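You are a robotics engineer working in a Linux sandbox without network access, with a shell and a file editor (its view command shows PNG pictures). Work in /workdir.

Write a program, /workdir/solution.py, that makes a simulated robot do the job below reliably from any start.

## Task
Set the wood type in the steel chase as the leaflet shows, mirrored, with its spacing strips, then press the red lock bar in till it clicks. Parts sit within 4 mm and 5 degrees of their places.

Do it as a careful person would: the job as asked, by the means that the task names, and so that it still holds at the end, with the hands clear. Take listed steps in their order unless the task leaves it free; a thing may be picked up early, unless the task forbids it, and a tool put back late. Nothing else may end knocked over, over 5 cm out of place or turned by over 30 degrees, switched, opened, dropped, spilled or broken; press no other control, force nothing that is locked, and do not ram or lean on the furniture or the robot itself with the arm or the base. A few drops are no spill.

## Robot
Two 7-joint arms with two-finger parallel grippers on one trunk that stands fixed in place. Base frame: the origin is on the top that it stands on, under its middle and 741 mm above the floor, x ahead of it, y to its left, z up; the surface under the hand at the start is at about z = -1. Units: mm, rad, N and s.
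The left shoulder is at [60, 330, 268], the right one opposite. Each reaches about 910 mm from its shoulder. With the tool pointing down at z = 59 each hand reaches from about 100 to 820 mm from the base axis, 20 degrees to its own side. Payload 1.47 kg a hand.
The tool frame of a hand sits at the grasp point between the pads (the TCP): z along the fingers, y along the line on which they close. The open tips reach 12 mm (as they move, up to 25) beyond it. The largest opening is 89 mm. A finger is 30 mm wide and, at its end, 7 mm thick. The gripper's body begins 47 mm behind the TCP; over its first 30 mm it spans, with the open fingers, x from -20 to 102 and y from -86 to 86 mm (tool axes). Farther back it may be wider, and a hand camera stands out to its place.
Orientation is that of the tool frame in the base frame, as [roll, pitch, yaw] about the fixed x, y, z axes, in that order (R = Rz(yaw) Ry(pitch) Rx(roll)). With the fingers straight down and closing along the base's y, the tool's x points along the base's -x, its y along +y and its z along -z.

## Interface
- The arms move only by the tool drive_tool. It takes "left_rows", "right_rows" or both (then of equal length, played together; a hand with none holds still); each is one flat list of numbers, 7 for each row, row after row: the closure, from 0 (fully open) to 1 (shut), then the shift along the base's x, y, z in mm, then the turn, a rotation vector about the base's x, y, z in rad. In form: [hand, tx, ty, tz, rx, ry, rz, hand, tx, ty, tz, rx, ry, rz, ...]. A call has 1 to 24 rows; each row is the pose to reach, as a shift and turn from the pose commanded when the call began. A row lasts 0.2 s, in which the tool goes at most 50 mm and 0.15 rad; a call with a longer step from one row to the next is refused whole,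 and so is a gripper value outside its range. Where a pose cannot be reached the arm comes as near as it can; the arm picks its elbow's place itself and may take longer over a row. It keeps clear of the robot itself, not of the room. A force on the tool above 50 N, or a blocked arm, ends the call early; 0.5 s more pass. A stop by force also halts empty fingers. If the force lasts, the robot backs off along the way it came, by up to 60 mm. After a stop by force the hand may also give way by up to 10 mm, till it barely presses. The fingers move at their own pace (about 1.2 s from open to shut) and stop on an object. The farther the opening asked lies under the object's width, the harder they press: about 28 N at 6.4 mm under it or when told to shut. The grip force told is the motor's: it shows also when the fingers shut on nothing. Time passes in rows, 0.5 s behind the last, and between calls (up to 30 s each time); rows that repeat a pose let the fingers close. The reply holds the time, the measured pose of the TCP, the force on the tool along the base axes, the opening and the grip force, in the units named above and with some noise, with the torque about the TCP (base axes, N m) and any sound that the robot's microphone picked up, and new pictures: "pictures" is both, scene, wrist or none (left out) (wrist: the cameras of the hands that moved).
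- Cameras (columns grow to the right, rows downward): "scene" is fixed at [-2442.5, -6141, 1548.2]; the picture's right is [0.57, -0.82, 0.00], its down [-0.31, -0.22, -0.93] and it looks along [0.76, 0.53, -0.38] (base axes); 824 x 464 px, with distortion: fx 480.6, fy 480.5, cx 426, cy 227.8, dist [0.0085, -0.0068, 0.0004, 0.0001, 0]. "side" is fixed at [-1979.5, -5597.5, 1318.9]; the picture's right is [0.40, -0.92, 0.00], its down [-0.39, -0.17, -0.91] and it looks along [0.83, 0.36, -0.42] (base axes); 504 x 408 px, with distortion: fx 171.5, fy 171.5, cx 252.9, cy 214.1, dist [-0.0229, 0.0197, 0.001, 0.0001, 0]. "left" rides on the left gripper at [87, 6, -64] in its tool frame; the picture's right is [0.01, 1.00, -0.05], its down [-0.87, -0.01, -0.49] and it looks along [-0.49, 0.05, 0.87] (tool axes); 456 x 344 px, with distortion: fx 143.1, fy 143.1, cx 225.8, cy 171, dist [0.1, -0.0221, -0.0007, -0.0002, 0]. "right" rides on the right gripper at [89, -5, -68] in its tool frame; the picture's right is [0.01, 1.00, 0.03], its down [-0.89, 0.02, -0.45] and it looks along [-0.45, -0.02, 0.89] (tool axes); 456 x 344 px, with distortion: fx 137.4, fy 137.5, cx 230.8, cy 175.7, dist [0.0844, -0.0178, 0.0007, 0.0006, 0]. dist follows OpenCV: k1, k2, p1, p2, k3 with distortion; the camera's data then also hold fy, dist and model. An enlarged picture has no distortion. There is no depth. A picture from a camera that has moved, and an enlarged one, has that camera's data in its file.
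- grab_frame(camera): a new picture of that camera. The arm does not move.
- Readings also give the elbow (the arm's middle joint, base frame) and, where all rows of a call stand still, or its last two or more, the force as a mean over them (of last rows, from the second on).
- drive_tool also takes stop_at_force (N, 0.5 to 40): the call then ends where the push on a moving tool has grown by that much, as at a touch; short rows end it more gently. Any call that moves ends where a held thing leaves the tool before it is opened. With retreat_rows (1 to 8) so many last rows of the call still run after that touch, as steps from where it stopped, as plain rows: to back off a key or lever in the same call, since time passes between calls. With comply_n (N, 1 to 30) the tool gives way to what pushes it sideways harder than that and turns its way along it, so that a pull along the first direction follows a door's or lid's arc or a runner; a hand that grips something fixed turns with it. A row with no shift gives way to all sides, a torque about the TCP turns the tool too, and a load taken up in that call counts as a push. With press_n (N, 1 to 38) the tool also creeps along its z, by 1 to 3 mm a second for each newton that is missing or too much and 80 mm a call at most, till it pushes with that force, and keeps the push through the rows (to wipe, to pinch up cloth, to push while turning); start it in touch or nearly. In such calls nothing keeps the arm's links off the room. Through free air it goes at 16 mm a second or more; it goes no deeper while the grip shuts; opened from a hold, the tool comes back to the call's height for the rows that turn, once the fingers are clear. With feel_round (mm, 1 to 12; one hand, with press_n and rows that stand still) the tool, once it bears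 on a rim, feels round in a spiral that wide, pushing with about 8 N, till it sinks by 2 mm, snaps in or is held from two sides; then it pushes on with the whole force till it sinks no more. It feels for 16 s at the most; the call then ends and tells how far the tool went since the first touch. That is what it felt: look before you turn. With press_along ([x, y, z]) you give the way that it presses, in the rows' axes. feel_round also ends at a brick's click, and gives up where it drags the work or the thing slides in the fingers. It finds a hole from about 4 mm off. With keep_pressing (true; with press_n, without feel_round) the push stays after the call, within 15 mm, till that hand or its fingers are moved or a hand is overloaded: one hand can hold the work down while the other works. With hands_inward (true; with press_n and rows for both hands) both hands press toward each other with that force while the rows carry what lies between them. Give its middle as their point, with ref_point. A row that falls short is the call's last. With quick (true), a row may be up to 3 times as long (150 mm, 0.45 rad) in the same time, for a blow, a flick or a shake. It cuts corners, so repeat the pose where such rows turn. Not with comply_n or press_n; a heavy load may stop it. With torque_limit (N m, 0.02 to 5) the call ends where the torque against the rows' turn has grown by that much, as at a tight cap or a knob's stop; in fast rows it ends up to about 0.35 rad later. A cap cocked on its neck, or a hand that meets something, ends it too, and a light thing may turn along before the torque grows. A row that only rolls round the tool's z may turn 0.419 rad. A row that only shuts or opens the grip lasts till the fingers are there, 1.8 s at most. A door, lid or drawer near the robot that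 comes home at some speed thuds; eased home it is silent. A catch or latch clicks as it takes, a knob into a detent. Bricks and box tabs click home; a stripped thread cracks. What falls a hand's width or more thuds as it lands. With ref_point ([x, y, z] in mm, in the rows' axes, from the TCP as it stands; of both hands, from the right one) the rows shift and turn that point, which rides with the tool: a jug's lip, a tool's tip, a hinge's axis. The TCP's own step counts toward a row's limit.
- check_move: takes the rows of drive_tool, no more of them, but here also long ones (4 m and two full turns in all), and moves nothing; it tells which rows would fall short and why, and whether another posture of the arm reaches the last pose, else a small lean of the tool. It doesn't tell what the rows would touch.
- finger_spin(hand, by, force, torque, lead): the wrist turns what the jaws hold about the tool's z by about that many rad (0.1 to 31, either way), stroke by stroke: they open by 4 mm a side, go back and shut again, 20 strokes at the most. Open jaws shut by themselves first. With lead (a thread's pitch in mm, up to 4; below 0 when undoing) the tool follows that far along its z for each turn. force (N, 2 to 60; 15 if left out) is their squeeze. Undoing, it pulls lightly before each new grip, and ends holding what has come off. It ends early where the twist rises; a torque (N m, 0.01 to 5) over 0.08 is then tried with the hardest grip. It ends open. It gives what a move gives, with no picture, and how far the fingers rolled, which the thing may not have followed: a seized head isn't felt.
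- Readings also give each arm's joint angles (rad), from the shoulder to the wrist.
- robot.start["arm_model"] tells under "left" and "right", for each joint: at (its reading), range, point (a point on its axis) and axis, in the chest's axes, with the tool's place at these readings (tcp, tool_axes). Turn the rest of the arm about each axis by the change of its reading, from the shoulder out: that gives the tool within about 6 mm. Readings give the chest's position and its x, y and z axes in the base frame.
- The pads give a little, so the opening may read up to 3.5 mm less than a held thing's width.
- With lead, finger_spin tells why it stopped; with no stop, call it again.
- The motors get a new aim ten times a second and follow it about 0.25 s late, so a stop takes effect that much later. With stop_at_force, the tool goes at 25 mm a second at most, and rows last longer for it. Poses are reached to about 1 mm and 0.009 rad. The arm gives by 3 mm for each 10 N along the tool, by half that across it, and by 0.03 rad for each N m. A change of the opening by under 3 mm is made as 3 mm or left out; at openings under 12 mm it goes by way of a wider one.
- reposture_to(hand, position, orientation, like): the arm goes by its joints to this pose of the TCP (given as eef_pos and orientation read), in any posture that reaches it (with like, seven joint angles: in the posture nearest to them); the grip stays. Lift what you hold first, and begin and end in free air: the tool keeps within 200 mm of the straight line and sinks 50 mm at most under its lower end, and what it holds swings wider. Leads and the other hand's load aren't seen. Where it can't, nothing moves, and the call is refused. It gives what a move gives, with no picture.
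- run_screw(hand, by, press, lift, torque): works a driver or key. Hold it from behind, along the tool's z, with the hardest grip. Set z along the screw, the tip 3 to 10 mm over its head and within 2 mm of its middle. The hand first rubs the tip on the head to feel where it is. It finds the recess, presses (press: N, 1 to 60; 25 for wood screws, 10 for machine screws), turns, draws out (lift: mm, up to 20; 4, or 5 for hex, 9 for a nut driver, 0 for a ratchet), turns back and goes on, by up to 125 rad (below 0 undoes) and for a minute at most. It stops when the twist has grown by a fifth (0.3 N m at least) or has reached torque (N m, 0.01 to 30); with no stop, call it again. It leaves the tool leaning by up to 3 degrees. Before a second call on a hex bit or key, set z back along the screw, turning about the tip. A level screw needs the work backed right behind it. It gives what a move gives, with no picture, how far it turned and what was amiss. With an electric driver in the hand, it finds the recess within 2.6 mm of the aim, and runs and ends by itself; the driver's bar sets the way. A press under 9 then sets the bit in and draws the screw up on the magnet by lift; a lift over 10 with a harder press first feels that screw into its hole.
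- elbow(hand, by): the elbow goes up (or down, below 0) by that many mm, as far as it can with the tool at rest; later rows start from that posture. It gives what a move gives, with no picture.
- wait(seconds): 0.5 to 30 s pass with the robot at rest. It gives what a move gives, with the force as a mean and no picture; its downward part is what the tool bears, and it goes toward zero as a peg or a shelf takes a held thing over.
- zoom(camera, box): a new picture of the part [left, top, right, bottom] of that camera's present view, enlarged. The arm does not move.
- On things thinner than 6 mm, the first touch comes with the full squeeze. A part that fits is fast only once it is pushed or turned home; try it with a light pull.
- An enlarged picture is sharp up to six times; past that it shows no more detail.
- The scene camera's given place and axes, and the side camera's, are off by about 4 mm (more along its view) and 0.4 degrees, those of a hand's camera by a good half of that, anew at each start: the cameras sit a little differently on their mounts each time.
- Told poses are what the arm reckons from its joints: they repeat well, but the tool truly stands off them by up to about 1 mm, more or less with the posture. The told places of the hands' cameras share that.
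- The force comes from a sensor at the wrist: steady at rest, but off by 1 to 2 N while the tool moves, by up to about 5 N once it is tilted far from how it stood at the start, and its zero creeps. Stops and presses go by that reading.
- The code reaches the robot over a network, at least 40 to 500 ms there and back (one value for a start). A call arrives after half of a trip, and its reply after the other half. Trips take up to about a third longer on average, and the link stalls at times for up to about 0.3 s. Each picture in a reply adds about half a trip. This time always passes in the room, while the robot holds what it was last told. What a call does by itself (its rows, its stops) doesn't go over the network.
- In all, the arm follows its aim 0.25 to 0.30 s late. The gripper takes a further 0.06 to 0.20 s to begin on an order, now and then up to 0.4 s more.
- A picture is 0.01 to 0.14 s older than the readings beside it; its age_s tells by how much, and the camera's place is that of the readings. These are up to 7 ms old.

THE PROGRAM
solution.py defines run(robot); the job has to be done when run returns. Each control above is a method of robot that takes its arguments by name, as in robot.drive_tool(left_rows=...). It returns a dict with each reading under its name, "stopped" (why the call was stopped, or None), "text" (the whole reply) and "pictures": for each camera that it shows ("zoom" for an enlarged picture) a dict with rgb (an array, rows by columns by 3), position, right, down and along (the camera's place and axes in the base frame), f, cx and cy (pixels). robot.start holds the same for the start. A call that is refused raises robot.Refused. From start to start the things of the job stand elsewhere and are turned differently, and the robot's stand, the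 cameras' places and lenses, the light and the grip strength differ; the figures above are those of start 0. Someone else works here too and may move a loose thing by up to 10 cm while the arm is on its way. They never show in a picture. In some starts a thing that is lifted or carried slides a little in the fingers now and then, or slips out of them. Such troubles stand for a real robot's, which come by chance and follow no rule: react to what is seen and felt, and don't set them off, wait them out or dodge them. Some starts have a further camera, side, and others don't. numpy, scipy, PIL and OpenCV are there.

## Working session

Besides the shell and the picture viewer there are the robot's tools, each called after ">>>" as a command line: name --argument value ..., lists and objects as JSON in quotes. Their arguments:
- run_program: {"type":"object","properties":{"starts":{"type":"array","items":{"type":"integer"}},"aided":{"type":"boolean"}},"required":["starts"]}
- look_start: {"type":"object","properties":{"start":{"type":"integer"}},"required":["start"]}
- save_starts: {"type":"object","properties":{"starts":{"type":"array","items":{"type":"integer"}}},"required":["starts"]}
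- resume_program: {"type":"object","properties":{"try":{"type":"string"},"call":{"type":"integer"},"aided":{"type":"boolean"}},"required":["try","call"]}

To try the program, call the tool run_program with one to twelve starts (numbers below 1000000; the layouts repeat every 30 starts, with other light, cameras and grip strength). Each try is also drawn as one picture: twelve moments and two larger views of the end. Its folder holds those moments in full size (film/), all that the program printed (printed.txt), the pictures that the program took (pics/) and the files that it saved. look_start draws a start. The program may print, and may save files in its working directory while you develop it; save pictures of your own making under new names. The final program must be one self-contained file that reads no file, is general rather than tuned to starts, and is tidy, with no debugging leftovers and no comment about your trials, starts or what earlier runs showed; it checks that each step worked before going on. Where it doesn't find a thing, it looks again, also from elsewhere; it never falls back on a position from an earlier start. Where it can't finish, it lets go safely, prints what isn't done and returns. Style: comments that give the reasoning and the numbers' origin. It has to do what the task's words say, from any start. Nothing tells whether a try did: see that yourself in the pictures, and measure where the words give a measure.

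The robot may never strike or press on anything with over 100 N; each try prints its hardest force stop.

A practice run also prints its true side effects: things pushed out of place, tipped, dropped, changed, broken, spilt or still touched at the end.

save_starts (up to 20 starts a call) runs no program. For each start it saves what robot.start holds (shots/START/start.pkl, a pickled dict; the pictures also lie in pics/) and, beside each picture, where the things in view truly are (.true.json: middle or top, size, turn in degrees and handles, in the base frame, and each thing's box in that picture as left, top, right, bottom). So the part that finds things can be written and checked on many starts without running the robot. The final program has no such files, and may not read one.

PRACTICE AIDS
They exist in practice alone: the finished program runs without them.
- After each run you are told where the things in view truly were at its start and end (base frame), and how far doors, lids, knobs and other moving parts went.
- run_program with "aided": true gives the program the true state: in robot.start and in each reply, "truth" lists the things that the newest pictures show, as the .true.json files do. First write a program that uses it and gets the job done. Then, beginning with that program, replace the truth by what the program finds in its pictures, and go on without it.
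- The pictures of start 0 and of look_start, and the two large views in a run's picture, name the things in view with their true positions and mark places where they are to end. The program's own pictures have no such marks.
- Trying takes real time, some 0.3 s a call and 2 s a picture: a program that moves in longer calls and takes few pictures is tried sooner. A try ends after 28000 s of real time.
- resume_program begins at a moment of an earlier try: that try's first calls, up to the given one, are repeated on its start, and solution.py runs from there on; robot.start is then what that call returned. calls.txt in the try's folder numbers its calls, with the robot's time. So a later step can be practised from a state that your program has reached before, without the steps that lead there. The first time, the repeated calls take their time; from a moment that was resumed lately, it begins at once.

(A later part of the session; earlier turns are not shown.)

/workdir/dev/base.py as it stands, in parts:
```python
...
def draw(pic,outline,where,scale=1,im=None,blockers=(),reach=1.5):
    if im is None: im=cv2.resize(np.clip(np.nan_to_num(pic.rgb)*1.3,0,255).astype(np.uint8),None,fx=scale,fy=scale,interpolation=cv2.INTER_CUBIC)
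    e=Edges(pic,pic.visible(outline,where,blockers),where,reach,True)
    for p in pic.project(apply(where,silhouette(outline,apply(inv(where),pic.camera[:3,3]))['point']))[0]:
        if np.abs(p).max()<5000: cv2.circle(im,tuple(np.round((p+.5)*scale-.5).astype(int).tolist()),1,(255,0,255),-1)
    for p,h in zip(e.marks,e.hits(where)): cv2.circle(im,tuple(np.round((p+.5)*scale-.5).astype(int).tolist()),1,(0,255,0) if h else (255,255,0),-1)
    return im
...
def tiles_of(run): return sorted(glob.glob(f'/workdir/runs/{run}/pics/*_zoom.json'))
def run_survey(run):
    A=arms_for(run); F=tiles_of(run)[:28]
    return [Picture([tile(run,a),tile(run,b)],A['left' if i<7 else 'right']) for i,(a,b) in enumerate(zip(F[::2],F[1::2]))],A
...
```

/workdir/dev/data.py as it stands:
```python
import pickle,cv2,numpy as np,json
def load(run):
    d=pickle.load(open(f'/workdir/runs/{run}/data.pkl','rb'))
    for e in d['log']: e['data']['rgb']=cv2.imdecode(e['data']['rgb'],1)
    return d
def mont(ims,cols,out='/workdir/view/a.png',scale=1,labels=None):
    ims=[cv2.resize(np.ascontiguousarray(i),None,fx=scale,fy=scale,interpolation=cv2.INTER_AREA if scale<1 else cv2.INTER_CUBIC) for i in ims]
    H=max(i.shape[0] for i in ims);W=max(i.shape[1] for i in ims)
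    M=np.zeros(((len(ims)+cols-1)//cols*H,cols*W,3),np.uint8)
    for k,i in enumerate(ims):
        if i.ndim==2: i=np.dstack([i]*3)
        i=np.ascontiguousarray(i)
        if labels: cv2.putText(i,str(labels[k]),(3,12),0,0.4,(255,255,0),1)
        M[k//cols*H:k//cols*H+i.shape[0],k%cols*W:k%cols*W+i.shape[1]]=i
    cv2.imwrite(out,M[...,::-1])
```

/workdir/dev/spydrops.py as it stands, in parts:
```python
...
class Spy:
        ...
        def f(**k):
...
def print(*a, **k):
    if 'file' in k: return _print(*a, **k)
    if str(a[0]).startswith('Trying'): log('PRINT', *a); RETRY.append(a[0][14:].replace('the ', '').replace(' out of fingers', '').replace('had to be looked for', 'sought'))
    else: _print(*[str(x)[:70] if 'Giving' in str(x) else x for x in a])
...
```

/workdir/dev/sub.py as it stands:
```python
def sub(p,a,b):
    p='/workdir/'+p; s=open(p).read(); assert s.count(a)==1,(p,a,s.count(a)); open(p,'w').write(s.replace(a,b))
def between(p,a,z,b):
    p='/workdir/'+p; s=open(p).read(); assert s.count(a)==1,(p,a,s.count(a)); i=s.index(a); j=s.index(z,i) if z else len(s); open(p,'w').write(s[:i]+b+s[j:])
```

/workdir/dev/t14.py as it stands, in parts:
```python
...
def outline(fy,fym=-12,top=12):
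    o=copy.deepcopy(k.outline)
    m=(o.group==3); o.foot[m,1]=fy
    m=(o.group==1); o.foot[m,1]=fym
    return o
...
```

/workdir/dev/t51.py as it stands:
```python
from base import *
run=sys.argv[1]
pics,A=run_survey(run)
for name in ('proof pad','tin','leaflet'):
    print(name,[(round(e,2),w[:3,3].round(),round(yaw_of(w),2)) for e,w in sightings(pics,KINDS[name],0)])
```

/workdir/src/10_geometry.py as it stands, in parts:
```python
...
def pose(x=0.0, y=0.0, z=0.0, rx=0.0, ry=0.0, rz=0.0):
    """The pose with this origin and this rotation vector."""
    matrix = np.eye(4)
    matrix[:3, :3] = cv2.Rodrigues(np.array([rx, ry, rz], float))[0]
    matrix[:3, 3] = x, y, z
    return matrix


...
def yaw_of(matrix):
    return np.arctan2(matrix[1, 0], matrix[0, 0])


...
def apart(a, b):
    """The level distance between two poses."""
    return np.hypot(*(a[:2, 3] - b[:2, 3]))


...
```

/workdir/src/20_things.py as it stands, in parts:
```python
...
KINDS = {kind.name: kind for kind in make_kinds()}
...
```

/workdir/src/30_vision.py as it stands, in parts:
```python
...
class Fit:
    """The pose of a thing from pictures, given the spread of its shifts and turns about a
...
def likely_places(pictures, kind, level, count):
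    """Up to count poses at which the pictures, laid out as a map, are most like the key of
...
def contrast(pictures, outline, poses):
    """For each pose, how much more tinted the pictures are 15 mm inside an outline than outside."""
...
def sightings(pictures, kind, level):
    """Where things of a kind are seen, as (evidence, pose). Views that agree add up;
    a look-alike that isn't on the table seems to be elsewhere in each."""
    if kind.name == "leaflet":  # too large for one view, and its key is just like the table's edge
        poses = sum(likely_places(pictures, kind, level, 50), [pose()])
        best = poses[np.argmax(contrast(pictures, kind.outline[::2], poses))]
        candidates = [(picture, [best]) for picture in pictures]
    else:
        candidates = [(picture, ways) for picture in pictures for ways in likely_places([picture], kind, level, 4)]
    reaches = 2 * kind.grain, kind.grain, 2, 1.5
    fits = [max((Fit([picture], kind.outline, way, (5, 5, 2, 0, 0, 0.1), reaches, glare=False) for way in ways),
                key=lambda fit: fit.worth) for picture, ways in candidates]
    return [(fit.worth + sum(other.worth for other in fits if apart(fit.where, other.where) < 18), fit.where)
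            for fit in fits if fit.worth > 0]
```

>>> run_program --starts '[52,43,44,45,46,47,48,49]' --aided true

```text
start 52: the program ran to its end; ended at 772 s after 482 calls; force stops 0; side effects: none; picture: runs/031_start52/film.png
truly, at the start (base frame, mm): steel chase middle [373.0, -119.0, -1.0], turned -83.0 degrees; green spacing strip middle [455.0, -330.0, -3.0], turned -156.0 degrees; brown spacing strip middle [468.0, 116.0, -3.0], turned 92.0 degrees; brown spacing strip middle [377.0, 336.0, -3.0], turned 109.0 degrees; wood letter c middle [257.0, -419.0, 3.0], turned -94.0 degrees; wood letter u middle [204.0, -492.0, 3.0], turned 73.0 degrees; wood letter y middle [213.0, -124.0, 3.0], turned -29.0 degrees; wood letter w middle [250.0, 194.0, 3.0], turned 42.0 degrees; wood letter e middle [362.0, 182.0, 3.0], turned -145.0 degrees; wood letter e middle [280.0, 89.0, 3.0], turned -129.0 degrees; wood letter k middle [225.0, -343.0, 3.0], turned 111.0 degrees; star block middle [343.0, 31.0, 3.0], turned 162.0 degrees; lock bar middle [503.0, -609.0, 2.0], turned 36.0 degrees; leaflet middle [643.0, -77.0, 124.0], turned -83.0 degrees; wood letter a middle [364.0, -287.0, 3.0], turned -115.0 degrees; red poster ink tin middle [588.0, 333.0, 21.0], turned -51.0 degrees
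truly, at the end (base frame, mm): steel chase middle [373.0, -119.0, -1.0], turned -83.0 degrees; green spacing strip middle [364.0, -40.0, 1.0], turned -83.0 degrees; brown spacing strip middle [439.0, -121.0, 1.0], turned -83.0 degrees; brown spacing strip middle [377.0, -128.0, 1.0], turned -83.0 degrees; wood letter c middle [416.0, -190.0, 7.0], turned -83.0 degrees; wood letter u middle [412.0, -160.0, 7.0], turned -83.0 degrees; wood letter r middle [405.0, -98.0, 7.0], turned -83.0 degrees; wood letter r middle [409.0, -129.0, 7.0], turned -83.0 degrees; wood letter y middle [401.0, -64.0, 7.0], turned -83.0 degrees; wood letter w middle [353.0, -189.0, 7.0], turned -83.0 degrees; wood letter e middle [349.0, -154.0, 7.0], turned -83.0 degrees; wood letter e middle [346.0, -130.0, 7.0], turned -83.0 degrees; wood letter k middle [343.0, -102.0, 7.0], turned -83.0 degrees; star block middle [339.0, -69.0, 7.0], turned 97.0 degrees; lock bar middle [313.0, -136.0, 6.0], turned -83.0 degrees
The forme is set, and the lock bar has clicked.
R: brown strip sought. R slipped. left arm has no clear way.
set 14 real 1143 cpu 64

start 43: the program ran to its end; ended at 762 s after 445 calls; force stops 0; side effects: none; picture: runs/031_start43/film.png
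truly, at the start (base frame, mm): steel chase middle [316.0, 36.0, 2.0], turned -84.0 degrees; green spacing strip middle [361.0, 208.0, 0.0], turned -83.0 degrees; brown spacing strip middle [331.0, 361.0, 0.0], turned -166.0 degrees; brown spacing strip middle [506.0, -374.0, 0.0], turned -82.0 degrees; wood letter c middle [477.0, -44.0, 6.0], turned -26.0 degrees; wood letter u middle [537.0, -263.0, 6.0], turned 30.0 degrees; wood letter r middle [468.0, 97.0, 6.0], turned 51.0 degrees; wood letter r middle [300.0, 435.0, 6.0], turned -150.0 degrees; wood letter y middle [485.0, 344.0, 6.0], turned 91.0 degrees; wood letter w middle [214.0, 459.0, 6.0], turned -131.0 degrees; wood letter e middle [265.0, 235.0, 6.0], turned 146.0 degrees; wood letter e middle [234.0, -278.0, 6.0], turned 86.0 degrees; wood letter k middle [453.0, -176.0, 6.0], turned 106.0 degrees; lock bar middle [228.0, -458.0, 5.0], turned 7.0 degrees; wood letter t middle [352.0, -242.0, 6.0], turned -126.0 degrees; wood letter a middle [347.0, -138.0, 6.0], turned -28.0 degrees
truly, at the end (base frame, mm): steel chase middle [316.0, 36.0, 2.0], turned -84.0 degrees; green spacing strip middle [308.0, 115.0, 4.0], turned 96.0 degrees; brown spacing strip middle [381.0, 33.0, 4.0], turned -84.0 degrees; brown spacing strip middle [320.0, 27.0, 4.0], turned -84.0 degrees; wood letter c middle [358.0, -36.0, 10.0], turned -84.0 degrees; wood letter u middle [355.0, -6.0, 10.0], turned -84.0 degrees; wood letter r middle [348.0, 57.0, 10.0], turned -84.0 degrees; wood letter r middle [351.0, 25.0, 10.0], turned -84.0 degrees; wood letter y middle [344.0, 91.0, 10.0], turned -84.0 degrees; wood letter w middle [295.0, -33.0, 10.0], turned -84.0 degrees; wood letter e middle [289.0, 25.0, 10.0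], turned -84.0 degrees; wood letter e middle [291.0, 1.0, 10.0], turned -84.0 degrees; wood letter k middle [286.0, 54.0, 10.0], turned -84.0 degrees; star block middle [282.0, 87.0, 10.0], turned -84.0 degrees; lock bar middle [255.0, 19.0, 9.0], turned -84.0 degrees
The forme is set, and the lock bar has clicked.
R: brown strip sought. right arm has no clear way.
set 14 real 1065 cpu 54

start 44: the program ran to its end; ended at 893 s after 504 calls; force stops 0; side effects: none; picture: runs/031_start44/film.png
truly, at the start (base frame, mm): steel chase middle [181.0, 37.0, -1.0], turned -1.0 degrees; green spacing strip middle [389.0, 135.0, -3.0], turned -38.0 degrees; brown spacing strip middle [267.0, 381.0, -3.0], turned -28.0 degrees; brown spacing strip middle [296.0, -324.0, -3.0], turned 179.0 degrees; wood letter c middle [427.0, -350.0, 2.0], turned 69.0 degrees; wood letter u middle [401.0, 26.0, 2.0], turned 91.0 degrees; wood letter r middle [421.0, 420.0, 2.0], turned -87.0 degrees; wood letter r middle [239.0, 173.0, 2.0], turned -25.0 degrees; wood letter y middle [132.0, 224.0, 2.0], turned -112.0 degrees; wood letter w middle [365.0, 287.0, 2.0], turned -178.0 degrees; wood letter e middle [260.0, 276.0, 2.0], turned 103.0 degrees; wood letter e middle [-16.0, -242.0, 2.0], turned -54.0 degrees; wood letter k middle [306.0, 576.0, 2.0], turned 97.0 degrees; star block middle [310.0, -136.0, 2.0], turned 120.0 degrees; lock bar middle [414.0, -206.0, 1.0], turned 1.0 degrees; leaflet middle [573.0, 97.0, 123.0], turned -89.0 degrees
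truly, at the end (base frame, mm): steel chase middle [181.0, 37.0, -1.0], turned -1.0 degrees; green spacing strip middle [101.0, 39.0, 1.0], turned -1.0 degrees; brown spacing strip middle [192.0, 102.0, 1.0], turned 179.0 degrees; brown spacing strip middle [191.0, 40.0, 1.0], turned 179.0 degrees; wood letter c middle [258.0, 69.0, 6.0], turned -1.0 degrees; wood letter u middle [227.0, 70.0, 6.0], turned -1.0 degrees; wood letter r middle [196.0, 70.0, 6.0], turned -1.0 degrees; wood letter r middle [164.0, 71.0, 6.0], turned -1.0 degrees; wood letter y middle [130.0, 72.0, 6.0], turned -1.0 degrees; wood letter w middle [246.0, 7.0, 6.0], turned -1.0 degrees; wood letter e middle [188.0, 9.0, 6.0], turned -1.0 degrees; wood letter e middle [212.0, 8.0, 6.0], turned -1.0 degrees; wood letter k middle [159.0, 9.0, 6.0], turned -1.0 degrees; star block middle [126.0, 10.0, 6.0], turned -1.0 degrees; lock bar middle [189.0, -26.0, 5.0], turned -1.0 degrees
The forme is set, and the lock bar has clicked.
R: brown strip sought. no hand could get at brown strip. E sought.
set 14 real 1222 cpu 62

start 45: the program ran to its end; ended at 739 s after 437 calls; force stops 0; side effects: none; picture: runs/031_start45/film.png
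truly, at the start (base frame, mm): steel chase middle [329.0, -48.0, 3.0], turned -92.0 degrees; green spacing strip middle [404.0, -441.0, 1.0], turned 167.0 degrees; brown spacing strip middle [254.0, 446.0, 1.0], turned -55.0 degrees; brown spacing strip middle [406.0, 295.0, 1.0], turned -87.0 degrees; wood letter c middle [479.0, -135.0, 7.0], turned -62.0 degrees; wood letter u middle [227.0, 161.0, 7.0], turned -124.0 degrees; wood letter r middle [456.0, 164.0, 7.0], turned 29.0 degrees; wood letter e middle [329.0, 264.0, 7.0], turned -150.0 degrees; wood letter k middle [344.0, -395.0, 7.0], turned 80.0 degrees; star block middle [388.0, 118.0, 7.0], turned 163.0 degrees; lock bar middle [186.0, -416.0, 5.0], turned -152.0 degrees; leaflet middle [648.0, 28.0, 128.0], turned -92.0 degrees; red poster ink tin middle [689.0, 328.0, 25.0], turned -68.0 degrees; wood letter a middle [274.0, -201.0, 7.0], turned -89.0 degrees; wood letter t middle [419.0, -327.0, 7.0], turned -87.0 degrees; navy poster ink tin middle [689.0, 435.0, 25.0], turned -139.0 degrees
truly, at the end (base frame, mm): steel chase middle [329.0, -48.0, 3.0], turned -92.0 degrees; green spacing strip middle [333.0, 31.0, 5.0], turned -92.0 degrees; brown spacing strip middle [331.0, -58.0, 5.0], turned 88.0 degrees; brown spacing strip middle [393.0, -61.0, 5.0], turned 88.0 degrees; wood letter c middle [360.0, -125.0, 11.0], turned -92.0 degrees; wood letter u middle [361.0, -95.0, 11.0], turned -92.0 degrees; wood letter r middle [363.0, -32.0, 11.0], turned -92.0 degrees; wood letter r middle [362.0, -64.0, 11.0], turned -92.0 degrees; wood letter y middle [365.0, 2.0, 11.0], turned -92.0 degrees; wood letter w middle [298.0, -113.0, 11.0], turned -92.0 degrees; wood letter e middle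 [300.0, -55.0, 11.0], turned -92.0 degrees; wood letter e middle [299.0, -79.0, 11.0], turned -92.0 degrees; wood letter k middle [302.0, -26.0, 11.0], turned -92.0 degrees; star block middle [303.0, 7.0, 11.0], turned 88.0 degrees; lock bar middle [266.0, -56.0, 10.0], turned -92.0 degrees
The forme is set, and the lock bar has clicked.
R: right arm has no clear way.x3
set 14 real 1038 cpu 50

start 46: the program ran to its end; ended at 884 s after 489 calls; force stops 0; side effects: none; picture: runs/031_start46/film.png
truly, at the start (base frame, mm): steel chase middle [282.0, -99.0, 6.0], turned -107.0 degrees; green spacing strip middle [330.0, -601.0, 4.0], turned 62.0 degrees; brown spacing strip middle [336.0, 188.0, 4.0], turned -128.0 degrees; brown spacing strip middle [193.0, 241.0, 4.0], turned 1.0 degrees; wood letter c middle [124.0, 127.0, 9.0], turned 128.0 degrees; wood letter u middle [289.0, -432.0, 9.0], turned -35.0 degrees; wood letter r middle [442.0, -82.0, 9.0], turned 93.0 degrees; wood letter r middle [453.0, 128.0, 9.0], turned -172.0 degrees; wood letter y middle [371.0, 308.0, 9.0], turned -70.0 degrees; wood letter w middle [513.0, 178.0, 9.0], turned 150.0 degrees; wood letter e middle [399.0, -422.0, 9.0], turned 36.0 degrees; wood letter e middle [48.0, -189.0, 9.0], turned -60.0 degrees; wood letter k middle [139.0, -219.0, 9.0], turned 109.0 degrees; star block middle [457.0, 342.0, 9.0], turned -161.0 degrees; lock bar middle [90.0, -443.0, 8.0], turned -15.0 degrees; leaflet middle [603.0, -175.0, 130.0], turned -99.0 degrees
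truly, at the end (base frame, mm): steel chase middle [282.0, -98.0, 6.0], turned -107.0 degrees; green spacing strip middle [305.0, -22.0, 8.0], turned -107.0 degrees; brown spacing strip middle [340.0, -127.0, 8.0], turned 73.0 degrees; brown spacing strip middle [281.0, -109.0, 8.0], turned 73.0 degrees; wood letter c middle [292.0, -180.0, 13.0], turned -107.0 degrees; wood letter u middle [300.0, -152.0, 13.0], turned -107.0 degrees; wood letter r middle [319.0, -91.0, 13.0], turned -107.0 degrees; wood letter r middle [310.0, -122.0, 13.0], turned -107.0 degrees; wood letter y middle [329.0, -59.0, 13.0], turned -107.0 degrees; wood letter w middle [235.0, -153.0, 13.0], turned -107.0 degrees; wood letter e middle [245.0, -121.0, 13.0], turned -107.0 degrees; wood letter e middle [252.0, -98.0, 13.0], turned -107.0 degrees; wood letter k middle [261.0, -70.0, 13.0], turned -107.0 degrees; star block middle [271.0, -39.0, 13.0], turned 73.0 degrees; lock bar middle [219.0, -89.0, 12.0], turned -107.0 degrees
The forme is set, and the lock bar has clicked.
R: brown strip sought. right arm has no clear way. left arm has no clear way.x2
set 14 real 1193 cpu 59

start 47: the program ran to its end; ended at 926 s after 552 calls; force stops 0; side effects: none; picture: runs/031_start47/film.png
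truly, at the start (base frame, mm): steel chase middle [309.0, 5.0, 2.0], turned 168.0 degrees; green spacing strip middle [390.0, -196.0, 0.0], turned -17.0 degrees; brown spacing strip middle [450.0, 303.0, 0.0], turned 6.0 degrees; brown spacing strip middle [346.0, 202.0, 0.0], turned -35.0 degrees; wood letter c middle [338.0, 411.0, 6.0], turned -139.0 degrees; wood letter u middle [253.0, 424.0, 6.0], turned -81.0 degrees; wood letter r middle [319.0, -148.0, 6.0], turned -179.0 degrees; wood letter r middle [481.0, 105.0, 6.0], turned -123.0 degrees; wood letter y middle [496.0, 202.0, 6.0], turned 53.0 degrees; wood letter w middle [239.0, 307.0, 6.0], turned 136.0 degrees; wood letter e middle [102.0, 32.0, 6.0], turned 175.0 degrees; wood letter e middle [316.0, 321.0, 6.0], turned 102.0 degrees; wood letter k middle [133.0, -115.0, 6.0], turned 103.0 degrees; star block middle [378.0, -318.0, 6.0], turned -126.0 degrees; lock bar middle [248.0, -347.0, 5.0], turned -22.0 degrees; leaflet middle [619.0, -25.0, 127.0], turned -97.0 degrees
truly, at the end (base frame, mm): steel chase middle [309.0, 5.0, 2.0], turned 168.0 degrees; green spacing strip middle [387.0, -12.0, 4.0], turned 168.0 degrees; brown spacing strip middle [298.0, 4.0, 4.0], turned -12.0 degrees; brown spacing strip middle [286.0, -57.0, 4.0], turned -12.0 degrees; wood letter c middle [228.0, -13.0, 10.0], turned 168.0 degrees; wood letter u middle [258.0, -19.0, 10.0], turned 168.0 degrees; wood letter r middle [319.0, -32.0, 10.0], turned 168.0 degrees; wood letter r middle [288.0, -25.0, 10.0], turned 168.0 degrees; wood letter y middle [353.0, -39.0, 10.0], turned 168.0 degrees; wood letter w middle [250.0, 46.0, 10.0], turned 168.0 degrees; wood letter e middle [307.0, 34.0, 10.0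], turned 168.0 degrees; wood letter e middle [283.0, 39.0, 10.0], turned 168.0 degrees; wood letter k middle [335.0, 28.0, 10.0], turned 168.0 degrees; star block middle [367.0, 22.0, 10.0], turned -12.0 degrees; lock bar middle [312.0, 68.0, 9.0], turned 168.0 degrees
The forme is set, and the lock bar has clicked.
R: fingers missed green strip. green strip sought. E slipped.x3 right arm has no clear way.x2 left arm has no clear way.
set 14 real 1246 cpu 70

start 48: the program ran to its end; ended at 737 s after 476 calls; force stops 0; side effects: none; picture: runs/031_start48/film.png
truly, at the start (base frame, mm): steel chase middle [352.0, 122.0, 4.0], turned -92.0 degrees; green spacing strip middle [430.0, 321.0, 2.0], turned -32.0 degrees; brown spacing strip middle [255.0, 382.0, 2.0], turned -102.0 degrees; brown spacing strip middle [478.0, -103.0, 2.0], turned 64.0 degrees; wood letter c middle [355.0, 331.0, 7.0], turned 49.0 degrees; wood letter u middle [313.0, 567.0, 7.0], turned 147.0 degrees; wood letter r middle [444.0, -238.0, 7.0], turned 173.0 degrees; wood letter r middle [380.0, 572.0, 7.0], turned -35.0 degrees; wood letter y middle [441.0, 466.0, 7.0], turned 11.0 degrees; wood letter w middle [503.0, 107.0, 7.0], turned 40.0 degrees; wood letter e middle [153.0, 201.0, 7.0], turned -130.0 degrees; wood letter e middle [192.0, -312.0, 7.0], turned -11.0 degrees; wood letter k middle [285.0, -138.0, 7.0], turned 99.0 degrees; star block middle [202.0, -20.0, 7.0], turned 140.0 degrees; lock bar middle [306.0, -346.0, 6.0], turned 70.0 degrees; wood letter t middle [384.0, -175.0, 7.0], turned -77.0 degrees
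truly, at the end (base frame, mm): steel chase middle [352.0, 122.0, 4.0], turned -92.0 degrees; green spacing strip middle [355.0, 202.0, 6.0], turned -92.0 degrees; brown spacing strip middle [354.0, 113.0, 6.0], turned -92.0 degrees; brown spacing strip middle [416.0, 110.0, 6.0], turned -92.0 degrees; wood letter c middle [383.0, 46.0, 11.0], turned -92.0 degrees; wood letter u middle [384.0, 75.0, 11.0], turned -92.0 degrees; wood letter r middle [386.0, 139.0, 11.0], turned -92.0 degrees; wood letter r middle [385.0, 107.0, 11.0], turned -92.0 degrees; wood letter y middle [388.0, 173.0, 11.0], turned -92.0 degrees; wood letter w middle [321.0, 56.0, 11.0], turned -92.0 degrees; wood letter e middle [323.0, 115.0, 11.0], turned -92.0 degrees; wood letter e middle [322.0, 91.0, 11.0], turned -92.0 degrees; wood letter k middle [325.0, 144.0, 11.0], turned -92.0 degrees; star block middle [326.0, 177.0, 11.0], turned 88.0 degrees; lock bar middle [289.0, 115.0, 11.0], turned -92.0 degrees
The forme is set, and the lock bar has clicked.
R: E slipped.
set 14 real 1059 cpu 52

start 49: the program ran to its end; ended at 1379 s after 765 calls; force stops 0; side effects: none; picture: runs/031_start49/film.png
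truly, at the start (base frame, mm): steel chase middle [238.0, -144.0, 0.0], turned -102.0 degrees; green spacing strip middle [402.0, 347.0, -2.0], turned 116.0 degrees; brown spacing strip middle [357.0, 233.0, -2.0], turned 151.0 degrees; brown spacing strip middle [367.0, -416.0, -2.0], turned 155.0 degrees; wood letter c middle [287.0, -319.0, 3.0], turned -54.0 degrees; wood letter u middle [271.0, 376.0, 3.0], turned -41.0 degrees; wood letter r middle [456.0, 157.0, 3.0], turned -37.0 degrees; wood letter r middle [63.0, -421.0, 3.0], turned -119.0 degrees; wood letter y middle [231.0, -502.0, 3.0], turned -172.0 degrees; wood letter w middle [351.0, 144.0, 3.0], turned -136.0 degrees; wood letter e middle [0.0, -136.0, 3.0], turned 171.0 degrees; wood letter e middle [320.0, 22.0, 3.0], turned -71.0 degrees; wood letter k middle [281.0, 130.0, 3.0], turned -102.0 degrees; star block middle [128.0, 30.0, 3.0], turned -102.0 degrees; lock bar middle [291.0, -639.0, 2.0], turned -92.0 degrees; leaflet middle [547.0, -133.0, 124.0], turned -98.0 degrees
truly, at the end (base frame, mm): steel chase middle [185.0, -143.0, 0.0], turned -102.0 degrees; green spacing strip middle [202.0, -65.0, 2.0], turned 78.0 degrees; brown spacing strip middle [185.0, -154.0, 2.0], turned 78.0 degrees; brown spacing strip middle [246.0, -167.0, 2.0], turned -102.0 degrees; wood letter c middle [202.0, -225.0, 7.0], turned -102.0 degrees; wood letter u middle [208.0, -195.0, 7.0], turned -102.0 degrees; wood letter r middle [215.0, -165.0, 7.0], turned -102.0 degrees; wood letter r middle [221.0, -133.0, 7.0], turned -102.0 degrees; wood letter y middle [229.0, -100.0, 7.0], turned -102.0 degrees; wood letter w middle [143.0, -203.0, 7.0], turned -102.0 degrees; wood letter e middle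 [150.0, -169.0, 7.0], turned -102.0 degrees; wood letter e middle [155.0, -145.0, 7.0], turned -102.0 degrees; wood letter k middle [161.0, -117.0, 7.0], turned -102.0 degrees; star block middle [168.0, -85.0, 7.0], turned 78.0 degrees; lock bar middle [121.0, -140.0, 6.0], turned -102.0 degrees
The forme is set, and the lock bar has clicked.
R: views of chase don't agree. green strip slipped. lock bar sought.
set 14 real 1742 cpu 100
```

```bash
cat /tmp/t52?.txt | awk 'NF>1' | head -40; cat /tmp/t52?.txt | wc -l; cd /workdir; grep -h "TROUBLE\|REFUSED" runs/031_start4[3579]/log.txt | cut -c1-170 | head -30
```

```text
030_start41 brown strip:MISSING
030_start38 leaflet:MISSING
029_start39 R:89
Traceback (most recent call last):
  File "/workdir/dev/t52.py", line 14, in <module>
    T=layout(int(run.split('start')[1])%30); c=next(t for t in T if kname(t)=='chase')
030_start42 R:448 tin:189
030_start36 E:696
030_start30 E:512
029_start37 R:460
027_start26 R:149 tin:207
025_start24 E:664
023_start0 E:509
021_start23 R:254 brown strip:526 tin:155
021_start18 E:518
020_start9 R:95 tin:MISSING
32
[136   224]  TROUBLE sight the brown strip had to be looked for
[136   224]  TROUBLE pick the brown strip had to be looked for
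[268   444]    REFUSED reposture_to [170.99 259.76  68.4 ] it found no way there; nothing moved
[269   444]    REFUSED reposture_to [170.99 259.76  80.87] it found no way there; nothing moved
[272   451]    REFUSED reposture_to [170.99 259.76  68.4 ] it found no way there; nothing moved
[272   451]  TROUBLE pick the right arm has no clear way
[339   573]    REFUSED reposture_to [168.16 217.52  74.43] it found no way there; nothing moved
[340   573]    REFUSED reposture_to [168.16 217.52  74.43] it found no way there; nothing moved
[342   576]    REFUSED reposture_to [168.16 217.52  74.43] it found no way there; nothing moved
[342   576]  TROUBLE pick the right arm has no clear way
[344   581]    REFUSED reposture_to [168.16 217.52  74.43] it found no way there; nothing moved
[345   581]    REFUSED reposture_to [168.16 217.52  74.43] it found no way there; nothing moved
[346   581]    REFUSED reposture_to [168.16 217.52  74.43] it found no way there; nothing moved
[346   581]  TROUBLE pick the right arm has no clear way
[348   585]    REFUSED reposture_to [168.16 217.52  66.72] it found no way there; nothing moved
[349   585]    REFUSED reposture_to [168.16 217.52  66.72] it found no way there; nothing moved
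[350   585]    REFUSED reposture_to [168.16 217.52  77.16] it found no way there; nothing moved
[350   585]  TROUBLE pick the right arm has no clear way
[ 97   169]  TROUBLE pick the fingers missed the green strip
[117   194]  TROUBLE sight the green strip had to be looked for
[117   194]  TROUBLE pick the green strip had to be looked for
[372   626]  TROUBLE set_in the E slipped out of the fingers
[388   652]  TROUBLE pick the E slipped out of the fingers
[404   678]  TROUBLE pick the E slipped out of the fingers
[430   718]    REFUSED reposture_to [239.16 307.65  73.33] it found no way there; nothing moved
[431   718]    REFUSED reposture_to [239.16 307.65  73.33] it found no way there; nothing moved
[435   725]    REFUSED reposture_to [239.16 307.65  73.33] it found no way there; nothing moved
[435   725]  TROUBLE pick the right arm has no clear way
[436   725]    REFUSED reposture_to [239.16 307.65  73.33] it found no way there; nothing moved
[437   725]    REFUSED reposture_to [239.16 307.65  73.33] it found no way there; nothing moved
```

View /workdir/runs/031_start48/film.png

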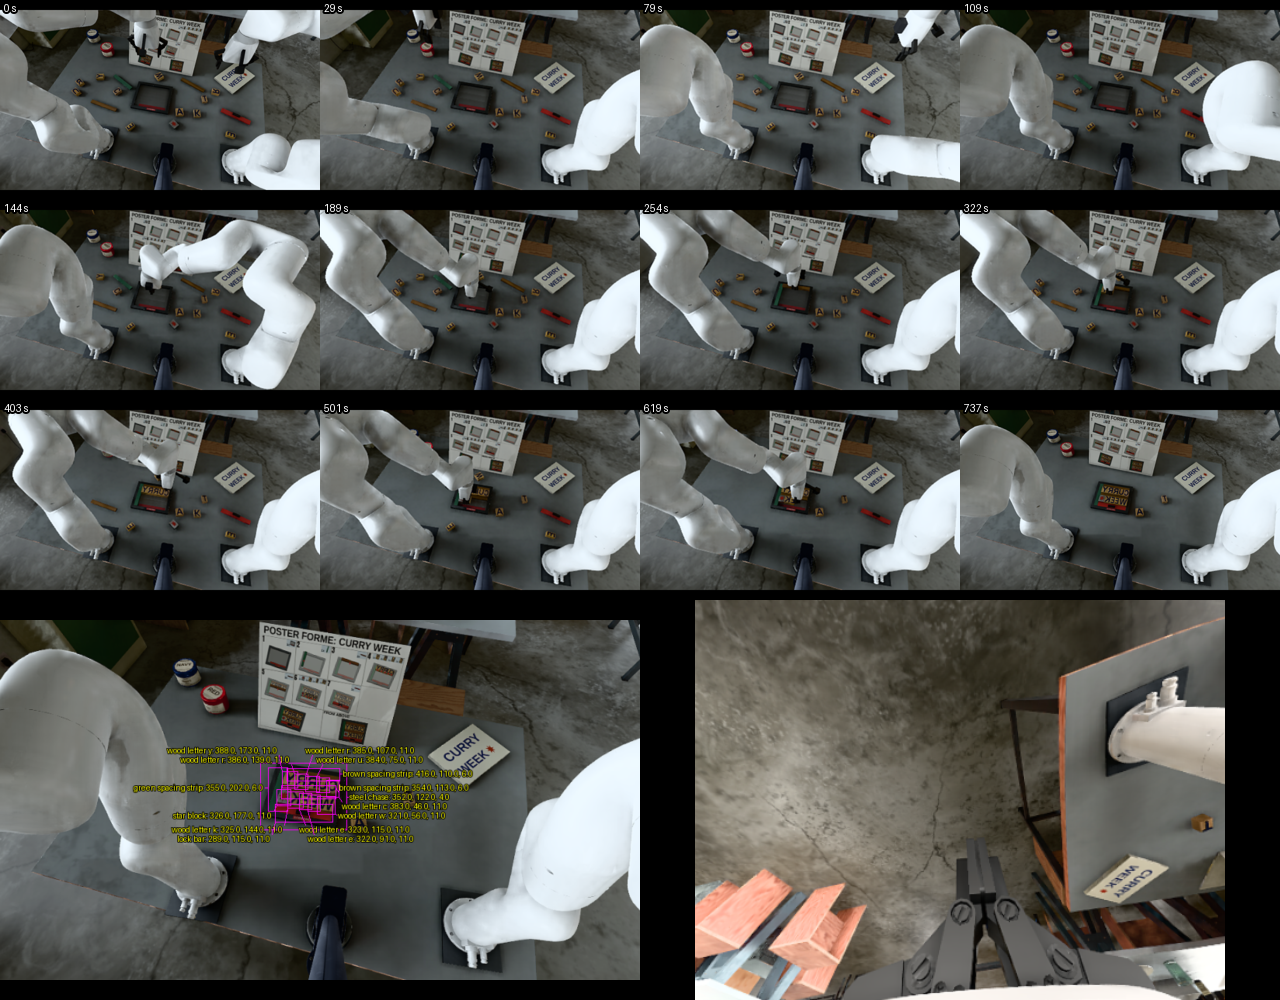

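```bash
cd /workdir/dev && python t51.py 030_start38 | sed 's/np.float64//g; s/array//g'; python t51.py 020_start9 | sed 's/np.float64//g; s/array//g'; grep -h recognised ../runs/030_start38/log.txt ../runs/020_start9/log.txt | head -5; grep -h -m1 "recognised" ../runs/03[01]*/log.txt ../runs/02[5-9]*/log.txt | cut -c12- | sed 's/^ *//' | sort | uniq -c;  python - <<'E'
import pickle
s=pickle.load(open('/workdir/runs/030_start38/start.pkl','rb'))
for t in s.get('truth',[]):
    if 'letter' not in t['name']: print(t['name'],t.get('centre'),t.get('yaw'))
E
```

```text
proof pad [((1.04), ([266., 193.,  -4.]), (1.67)), ((0.24), ([508., 296.,   2.]), (1.71)), ((0.17), ([533., 336.,  15.]), (-3.0)), ((0.1), ([551., 298.,  -6.]), (1.72)), ((1.28), ([256., 184., -29.]), (1.68)), ((1.71), ([ 644., -200.,   -1.]), (1.79)), ((0.99), ([258., 226.,   6.]), (1.67)), ((0.44), ([ 682., -227.,   -4.]), (0.22)), ((1.9), ([ 645., -198.,    1.]), (-1.36)), ((0.71), ([ 682., -222.,    1.]), (-2.93)), ((2.53), ([ 647., -201.,   -1.]), (-1.35)), ((0.58), ([233., 203.,   0.]), (0.1)), ((0.58), ([264., 235., -10.]), (-1.47))]
tin [((2.0), ([512., 744.,  -5.]), (0.85)), ((2.77), ([502., 602.,  -5.]), (0.8)), ((2.54), ([501., 604.,  -5.]), (0.33))]
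leaflet [((0.02), ([ 637., -113.,    1.]), (-1.4)), ((0.02), ([ 648., -105.,   -0.]), (-1.36))]
proof pad [((0.05), ([260., 141.,  -4.]), (3.07)), ((0.47), ([284., 114.,   1.]), (1.51)), ((0.58), ([350., 135.,  -5.]), (3.07)), ((0.83), ([669., 224.,   1.]), (3.06)), ((0.4), ([636., 195.,   0.]), (1.49)), ((1.63), ([ 597., -298.,    0.]), (1.62)), ((0.03), ([ 627., -268.,   -2.]), (0.05)), ((1.97), ([ 589., -298.,   -5.]), (-1.52)), ((0.07), ([ 619., -330.,    2.]), (-3.09)), ((2.1), ([ 591., -303.,   -6.]), (-1.53)), ((0.27), ([ 592., -339.,   -6.]), (-1.53)), ((0.1), ([311., 138.,  -3.]), (-1.63)), ((0.75), ([353., 113.,   8.]), (-0.06))]
tin [((0.44), ([643., 649.,   2.]), (1.0)), ((2.0), ([751., 503.,  -2.]), (0.45)), ((0.15), ([ 302., -571.,   -0.]), (1.71))]
leaflet [((1.5), ([650.,  87.,  -1.]), (-1.65)), ((1.7), ([651.,  85.,  -0.]), (-1.65)), ((1.56), ([652.,  81.,   0.]), (-1.65)), ((1.51), ([645.,  79.,  -0.]), (-1.65)), ((1.69), ([646.,  80.,  -1.]), (-1.65))]
[ 51    44]  recognised; missing ['leaflet']
[ 99   119]  recognised; missing []
[213   322]    recognised; missing []
[222   333]    recognised; missing []
[338   542]   recognised; missing []
      1 recognised; missing ['E']
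      1 recognised; missing ['brown strip']
      1 recognised; missing ['leaflet']
      1 recognised; missing ['tin']
     31 recognised; missing []
steel chase [244.0, 223.0, 7.0] -84.0
green spacing strip [238.0, 510.0, 5.0] 4.0
brown spacing strip [80.0, 651.0, 5.0] -11.0
brown spacing strip [281.0, -140.0, 5.0] -37.0
lock bar [242.0, -330.0, 9.0] 167.0
leaflet [547.0, 194.0, 131.0] -82.0
```

```bash
cd /workdir/dev && cat > t53.py <<'E'
from base import *
runs=sorted(r.split('/')[-1] for r in glob.glob('/workdir/runs/02*_*')+glob.glob('/workdir/runs/03*_*'))
seen={}
for r in runs:
    if len(tiles_of(r))>=28 and glob.glob(f'/workdir/runs/{r}/start.pkl'): seen[r.split('start')[1]]=r
runs=sorted(seen.values())[::-1]
if len(sys.argv)>2: runs=sys.argv[2:]
i,n=map(int,sys.argv[1].split('/'))
for run in runs[i::n]:
    pics,A=run_survey(run); kind=KINDS['leaflet']
    poses = sum(likely_places(pics, kind, 0, 50), [pose()])
    c=contrast(pics, kind.outline[::2], poses); out=[]
    for j in np.argsort(-c)[:5]:
        fits=[Fit([p], kind.outline, poses[j], (5, 5, 2, 0, 0, 0.1), (14,7,2,1.5), glare=False) for p in pics]
        ev=max(fit.worth + sum(o.worth for o in fits if apart(fit.where, o.where) < 18) for fit in fits)
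        out.append(f'{j}:{c[j]:.0f}@{poses[j][0,3]:.0f},{poses[j][1,3]:.0f},{yaw_of(poses[j]):.1f}={ev:.2f}')
    print(run,*out,flush=True)
E
python t53.py 0/2 > /tmp/a.txt 2>&1 & python t53.py 1/2 > /tmp/b.txt 2>&1; wait; cat /tmp/a.txt /tmp/b.txt | cut -c1-130
```

```text
031_start52 1:96@645,-77,-1.5=1.56 95:57@-99,287,-3.1=0.00 59:54@104,197,2.2=0.00 43:52@-74,247,-2.8=0.00 77:51@76,241,2.2=0.00
031_start48 1:121@661,107,-1.6=1.45 49:92@-109,342,2.8=0.00 81:79@-78,254,-2.9=0.00 51:73@39,194,1.7=0.00 29:73@77,243,2.2=0.00
031_start46 1:151@602,-168,-1.7=1.96 3:77@569,-459,-1.6=0.13 39:59@75,170,1.9=0.00 37:58@64,200,1.9=0.00 73:58@46,174,1.7=0.00
031_start44 1:174@571,94,-1.5=2.10 13:75@610,-382,-2.0=0.09 21:62@545,-527,-2.0=0.00 15:61@570,-469,-2.0=0.00 43:57@649,32,-2.0=0.
030_start42 1:103@608,93,-1.5=1.92 73:57@513,113,1.6=0.00 41:48@677,178,2.9=0.03 17:47@719,-506,2.6=0.19 15:47@689,-488,2.6=0.05
030_start40 1:105@569,81,-1.5=2.18 3:94@579,-200,-1.7=0.02 55:89@-55,-207,2.1=0.00 5:88@568,-293,-1.7=0.00 49:78@-30,-197,1.9=0.00
030_start36 1:137@655,40,-1.8=1.70 31:83@124,177,2.2=0.00 39:78@99,218,2.2=0.00 33:73@73,251,2.2=0.00 57:73@-84,373,2.6=0.00
030_start30 1:142@614,-94,-1.5=1.83 77:66@-97,377,2.6=0.00 87:65@26,260,1.6=0.00 51:63@90,167,2.0=0.00 95:62@31,176,1.6=0.00
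029_start37 1:148@648,92,-1.8=1.72 3:71@622,-207,-1.6=0.08 5:56@623,-167,-1.6=0.08 81:53@145,228,2.5=0.00 9:50@619,-390,-1.6=0.08
027_start33 1:136@636,-158,-1.7=1.76 59:93@-37,198,1.2=0.00 21:90@38,184,1.7=0.00 25:89@34,216,1.7=0.00 27:87@26,276,1.7=0.00
027_start26 1:103@652,-98,-1.5=1.74 49:64@110,185,2.2=0.00 29:61@24,269,1.6=0.00 91:60@201,250,2.9=0.00 27:60@27,227,1.6=0.00
025_start29 1:116@626,-23,-1.5=1.67 3:85@639,-156,-1.5=0.03 23:65@669,-8,2.7=0.12 7:60@630,-477,-1.9=0.03 5:59@659,-379,-1.9=0.11
025_start27 9:105@617,31,-1.6=1.92 5:60@666,-351,-2.0=0.03 53:57@63,172,1.8=0.00 3:55@651,-393,-2.0=0.00 7:52@588,-523,-2.0=0.00
025_start24 1:146@661,-171,-1.5=1.58 53:83@-31,218,1.2=0.00 3:78@215,378,-3.1=0.42 5:76@260,381,-3.1=0.38 7:74@157,374,-3.1=0.36
023_start0 1:149@609,-92,-1.5=1.75 15:60@662,-432,-1.3=0.00 51:50@688,189,-2.2=0.00 89:48@663,-205,-1.2=0.00 99:42@-93,379,2.6=0.0
021_start23 1:138@611,-192,-1.5=1.52 35:91@-19,219,1.2=0.00 3:89@346,335,-3.1=0.22 7:83@243,321,-3.0=0.19 77:82@12,303,1.3=0.00
021_start18 1:121@660,112,-1.7=1.73 73:56@594,-247,-1.9=0.00 47:49@759,-144,-0.7=0.00 57:49@514,-411,-2.3=0.00 97:47@87,-408,2.4=0
021_start16 1:106@604,-169,-1.7=1.70 69:84@-83,267,-3.0=0.00 31:81@-105,337,2.9=0.00 21:81@122,191,2.2=0.00 23:78@55,275,2.2=0.00
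020_start9 1:120@649,80,-1.7=1.70 3:67@632,-91,-1.7=0.02 5:49@616,-365,-1.5=0.00 55:48@35,204,1.7=0.00 83:48@-45,-439,-2.6=0.00
020_start11 5:76@606,-2,-1.6=1.50 25:59@122,183,2.2=0.00 33:56@-97,306,3.0=0.00 19:50@62,263,2.2=0.00 69:50@42,196,1.7=0.00
031_start49 1:116@547,-125,-1.7=2.02 83:58@168,203,2.5=0.00 79:57@153,222,2.6=0.00 95:56@-93,282,-3.1=0.00 67:55@106,197,2.2=0.00
031_start47 5:116@621,-25,-1.7=1.78 59:83@42,193,1.7=0.00 45:81@69,256,2.3=0.00 51:81@120,183,2.2=0.00 67:80@-85,251,-2.9=0.00
031_start45 1:97@647,21,-1.6=1.50 85:62@35,191,1.7=0.00 73:59@53,241,1.9=0.00 77:56@-90,259,-2.9=0.00 55:54@90,202,2.1=0.00
031_start43 1:134@644,81,-1.6=1.81 7:75@691,-246,-1.7=0.00 27:62@663,57,0.6=0.54 49:61@-96,285,-3.1=0.00 11:59@654,-444,-1.8=0.06
030_start41 1:182@604,-0,-1.6=1.79 7:63@656,24,2.6=0.18 39:63@504,31,1.6=0.00 89:57@-104,-339,3.0=0.00 9:52@721,24,0.5=0.09
030_start38 5:87@646,-102,-1.3=0.02 43:85@-114,344,2.9=0.00 55:83@162,210,2.5=0.00 89:78@-91,279,-3.1=0.00 35:76@94,215,2.2=0.00
030_start32 1:99@579,270,-1.3=1.62 5:79@661,-52,-1.3=0.02 97:74@-70,242,-2.8=0.00 89:65@43,179,1.7=0.00 81:65@31,258,1.7=0.00
029_start39 1:114@647,87,-1.7=1.67 49:82@35,176,1.7=0.00 55:79@29,224,1.7=0.00 61:77@-42,198,1.2=0.00 3:77@631,-81,-1.7=0.08
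029_start35 1:97@662,135,-1.5=1.64 73:73@-101,300,3.1=0.00 23:68@31,192,1.7=0.00 27:67@29,221,1.7=0.00 71:65@142,213,2.5=0.00
027_start31 1:141@572,-153,-1.8=2.01 59:57@118,186,2.2=0.00 3:53@490,-575,-1.8=0.06 53:51@79,237,2.2=0.00 81:51@-55,261,-2.9=0.00
027_start22 1:245@498,-142,-1.4=2.22 11:68@567,153,-2.2=0.01 59:65@-102,286,-3.1=0.00 97:65@29,223,1.7=0.00 91:63@28,176,1.6=0.00
025_start28 1:162@658,114,-1.7=1.92 5:64@621,-205,-1.7=0.16 11:61@625,-175,-1.7=0.08 7:59@590,-430,-1.7=0.08 15:57@595,-391,-1.7=0
025_start25 1:129@580,-201,-1.8=1.57 65:62@32,201,1.7=0.00 59:59@28,243,1.7=0.00 53:51@102,196,2.2=0.00 67:51@75,241,2.2=0.00
025_start15 1:67@515,115,-0.8=1.50 57:63@459,237,-1.1=0.23 55:60@410,353,-0.9=0.00 53:43@125,183,2.2=0.00 47:42@75,249,2.2=0.00
021_start34 1:130@614,-90,-1.5=1.61 89:49@-29,402,2.2=0.00 91:49@-25,466,1.9=0.00 75:48@-41,432,2.1=0.00 81:48@92,204,2.1=0.00
021_start19 1:145@547,-133,-1.7=1.99 57:83@-89,377,2.6=0.00 45:77@36,185,1.7=0.00 13:75@-109,303,3.1=0.00 41:74@100,205,2.2=0.00
021_start17 1:184@618,-29,-1.7=1.98 75:74@35,171,1.7=0.00 95:67@-24,225,1.2=0.00 89:65@30,453,1.5=0.00 69:65@67,170,1.8=0.00
021_start12 1:157@619,-0,-1.5=1.76 3:79@667,-24,0.5=0.79 15:58@665,21,2.7=0.17 91:52@-101,289,3.1=0.00 99:50@182,-261,-2.4=0.00
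020_start13 1:140@630,271,-1.5=1.90 47:68@-89,380,2.6=0.00 37:62@145,249,2.7=0.03 31:62@122,179,2.2=0.00 3:59@670,-112,-1.8=0.00
020_start10 1:161@567,87,-1.5=1.91 9:79@576,-191,-1.7=0.03 11:71@293,-344,-0.0=0.55 7:68@135,-341,-0.0=0.67 13:67@569,-268,-1.7=0.
```

```bash
cd /workdir/dev && cat > t54.py <<'E'
from base import *
run='030_start38'
pics,A=run_survey(run); kind=KINDS['leaflet']
poses = sum(likely_places(pics, kind, 0, 50), [pose()])
true=pose(547,194,0,rz=np.radians(-82))
c=contrast(pics, kind.outline[::2], poses+[true]); print('true',c[-1])
for j,p in enumerate(poses):
    if apart(p,true)<200: print(j,p[:2,3],round(yaw_of(p),2),c[j].round())
fits=[Fit([p], kind.outline, true, (5, 5, 2, 0, 0, 0.1), (14,7,2,1.5), glare=False) for p in pics]
print([round(f.worth,2) for f in fits])
ims=[cv2.resize(draw(p,kind.outline,true),(440,190)) for p in pics]
cv2.imwrite('/workdir/view/t54.png',np.vstack([np.hstack([ims[i] for i in r]) for r in ((3,4,5),(6,12,13))])[...,::-1])
E
python t54.py
```

```text
true 140.26704
1 [546.61 180.87] -1.43 73.0
2 [356.5  154.04] 1.71 -78.0
3 [542.36 212.83] -1.43 73.0
4 [352.25 186.01] 1.71 -69.0
19 [616.07 289.02] 2.99 22.0
23 [646.2  284.52] 2.99 11.0
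25 [685.12  80.89] -0.13 24.0
31 [585.94 293.53] 2.99 7.0
53 [498.05 304.52] -3.01 17.0
65 [546.6  129.63] 0.57 35.0
67 [514.82 108.89] 0.57 29.0
75 [592.83 158.3 ] 0.57 28.0
77 [663.26 166.04] 1.73 13.0
79 [582.21 204.27] 1.55 19.0
91 [670.55 122.47] 1.73 13.0
97 [625.67 109.3 ] -1.94 47.0
98 [446.79 179.05] 1.2 -28.0
[np.float64(0.0), np.float64(0.0), np.float64(0.0), np.float64(0.25), np.float64(0.4), np.float64(0.31), np.float64(0.0), np.float64(0.0), np.float64(0.0), np.float64(0.0), np.float64(0.0), np.float64(0.08), np.float64(0.33), np.float64(0.0)]
```

View /workdir/view/t54.png

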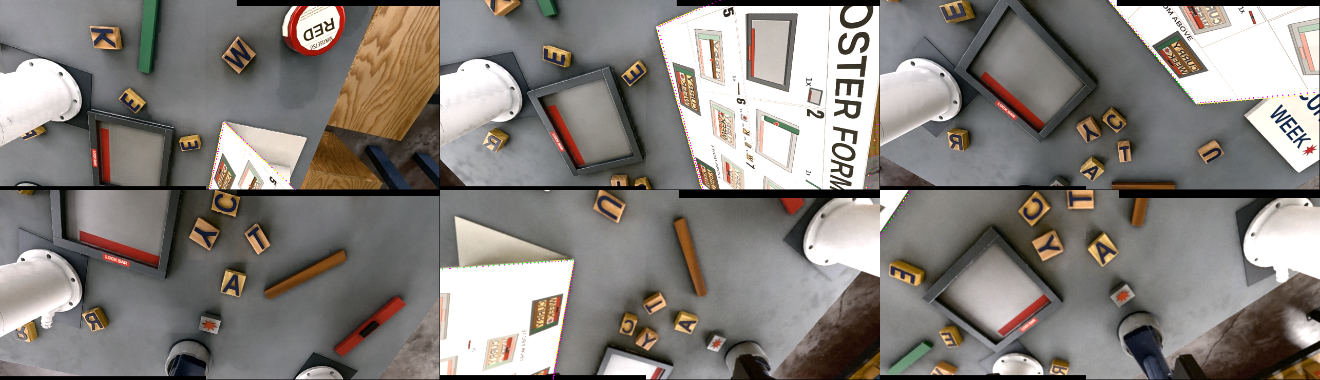

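```bash
cd /workdir/dev && cat > /tmp/e.py <<'E'
from sub import *
sub('src/30_vision.py','''    if kind.name == "leaflet":  # too large for one view, and its key is just like the table's edge
        poses = sum(likely_places(pictures, kind, level, 50), [pose()])
''','''    if kind.name == "leaflet":  # too large for one view; its key is one edge, and fits anywhere along it
        places = sum(likely_places(pictures, kind, level, 50), [pose()])
        poses = [place @ pose(x) for place in places for x in range(-40, 41, 10)]
''')
E
PYTHONPATH=. python /tmp/e.py
cat > t55.py <<'E'
from base import *
import time
runs=sorted(r.split('/')[-1] for r in glob.glob('/workdir/runs/02*_*')+glob.glob('/workdir/runs/03*_*'))
seen={}
for r in runs:
    if len(tiles_of(r))>=28 and glob.glob(f'/workdir/runs/{r}/start.pkl'): seen[r.split('start')[1]]=r
runs=sorted(seen.values())[::-1]
i,n=map(int,sys.argv[1].split('/'))
for run in runs[i::n]:
    pics,A=run_survey(run); kind=KINDS['leaflet']; t=time.time()
    places = sum(likely_places(pics, kind, 0, 50), [pose()])
    poses = [place @ pose(x) for place in places for x in range(-40, 41, 10)]
    c=contrast(pics, kind.outline[::2], poses); b=poses[c.argmax()]
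    second=max(x for x,p in zip(c,poses) if apart(p,b)>70)
    S=sightings(pics,kind,0); e,w=max(S,key=lambda s:s[0])
    print(run[4:],f'{c.max():.0f}/{second:.0f}={e:.1f}',flush=True,end='; ')
E
python t55.py 0/2 > /tmp/a.txt 2>&1 & python t55.py 1/2 > /tmp/b.txt 2>&1; wait; cat /tmp/a.txt /tmp/b.txt
```

```text
start52 96/62=1.6; start48 121/93=1.4; start46 152/90=1.9; start44 174/75=2.1; start42 124/62=1.9; start40 140/98=2.2; start36 137/85=1.7; start30 142/68=1.8; start37 148/95=1.7; start33 136/105=1.8; start26 103/74=1.7; start29 128/98=1.7; start27 105/61=1.9; start24 146/90=1.6; start0 149/60=1.7; start23 138/100=1.5; start18 121/57=1.7; start16 134/86=1.7; start9 120/82=1.7; start11 76/69=1.5; start49 174/65=2.0; start47 116/92=1.8; start45 116/66=1.5; start43 134/75=1.8; start41 182/63=1.8; start38 144/93=1.8; start32 131/99=1.6; start39 114/83=1.7; start35 97/80=1.6; start31 141/66=2.0; start22 245/78=2.2; start28 162/100=1.9; start25 129/71=1.6; start15 96/75=1.5; start34 156/65=1.6; start19 156/96=2.0; start17 184/75=2.0; start12 164/53=1.7; start13 158/76=1.9; start10 161/80=1.9; 
```

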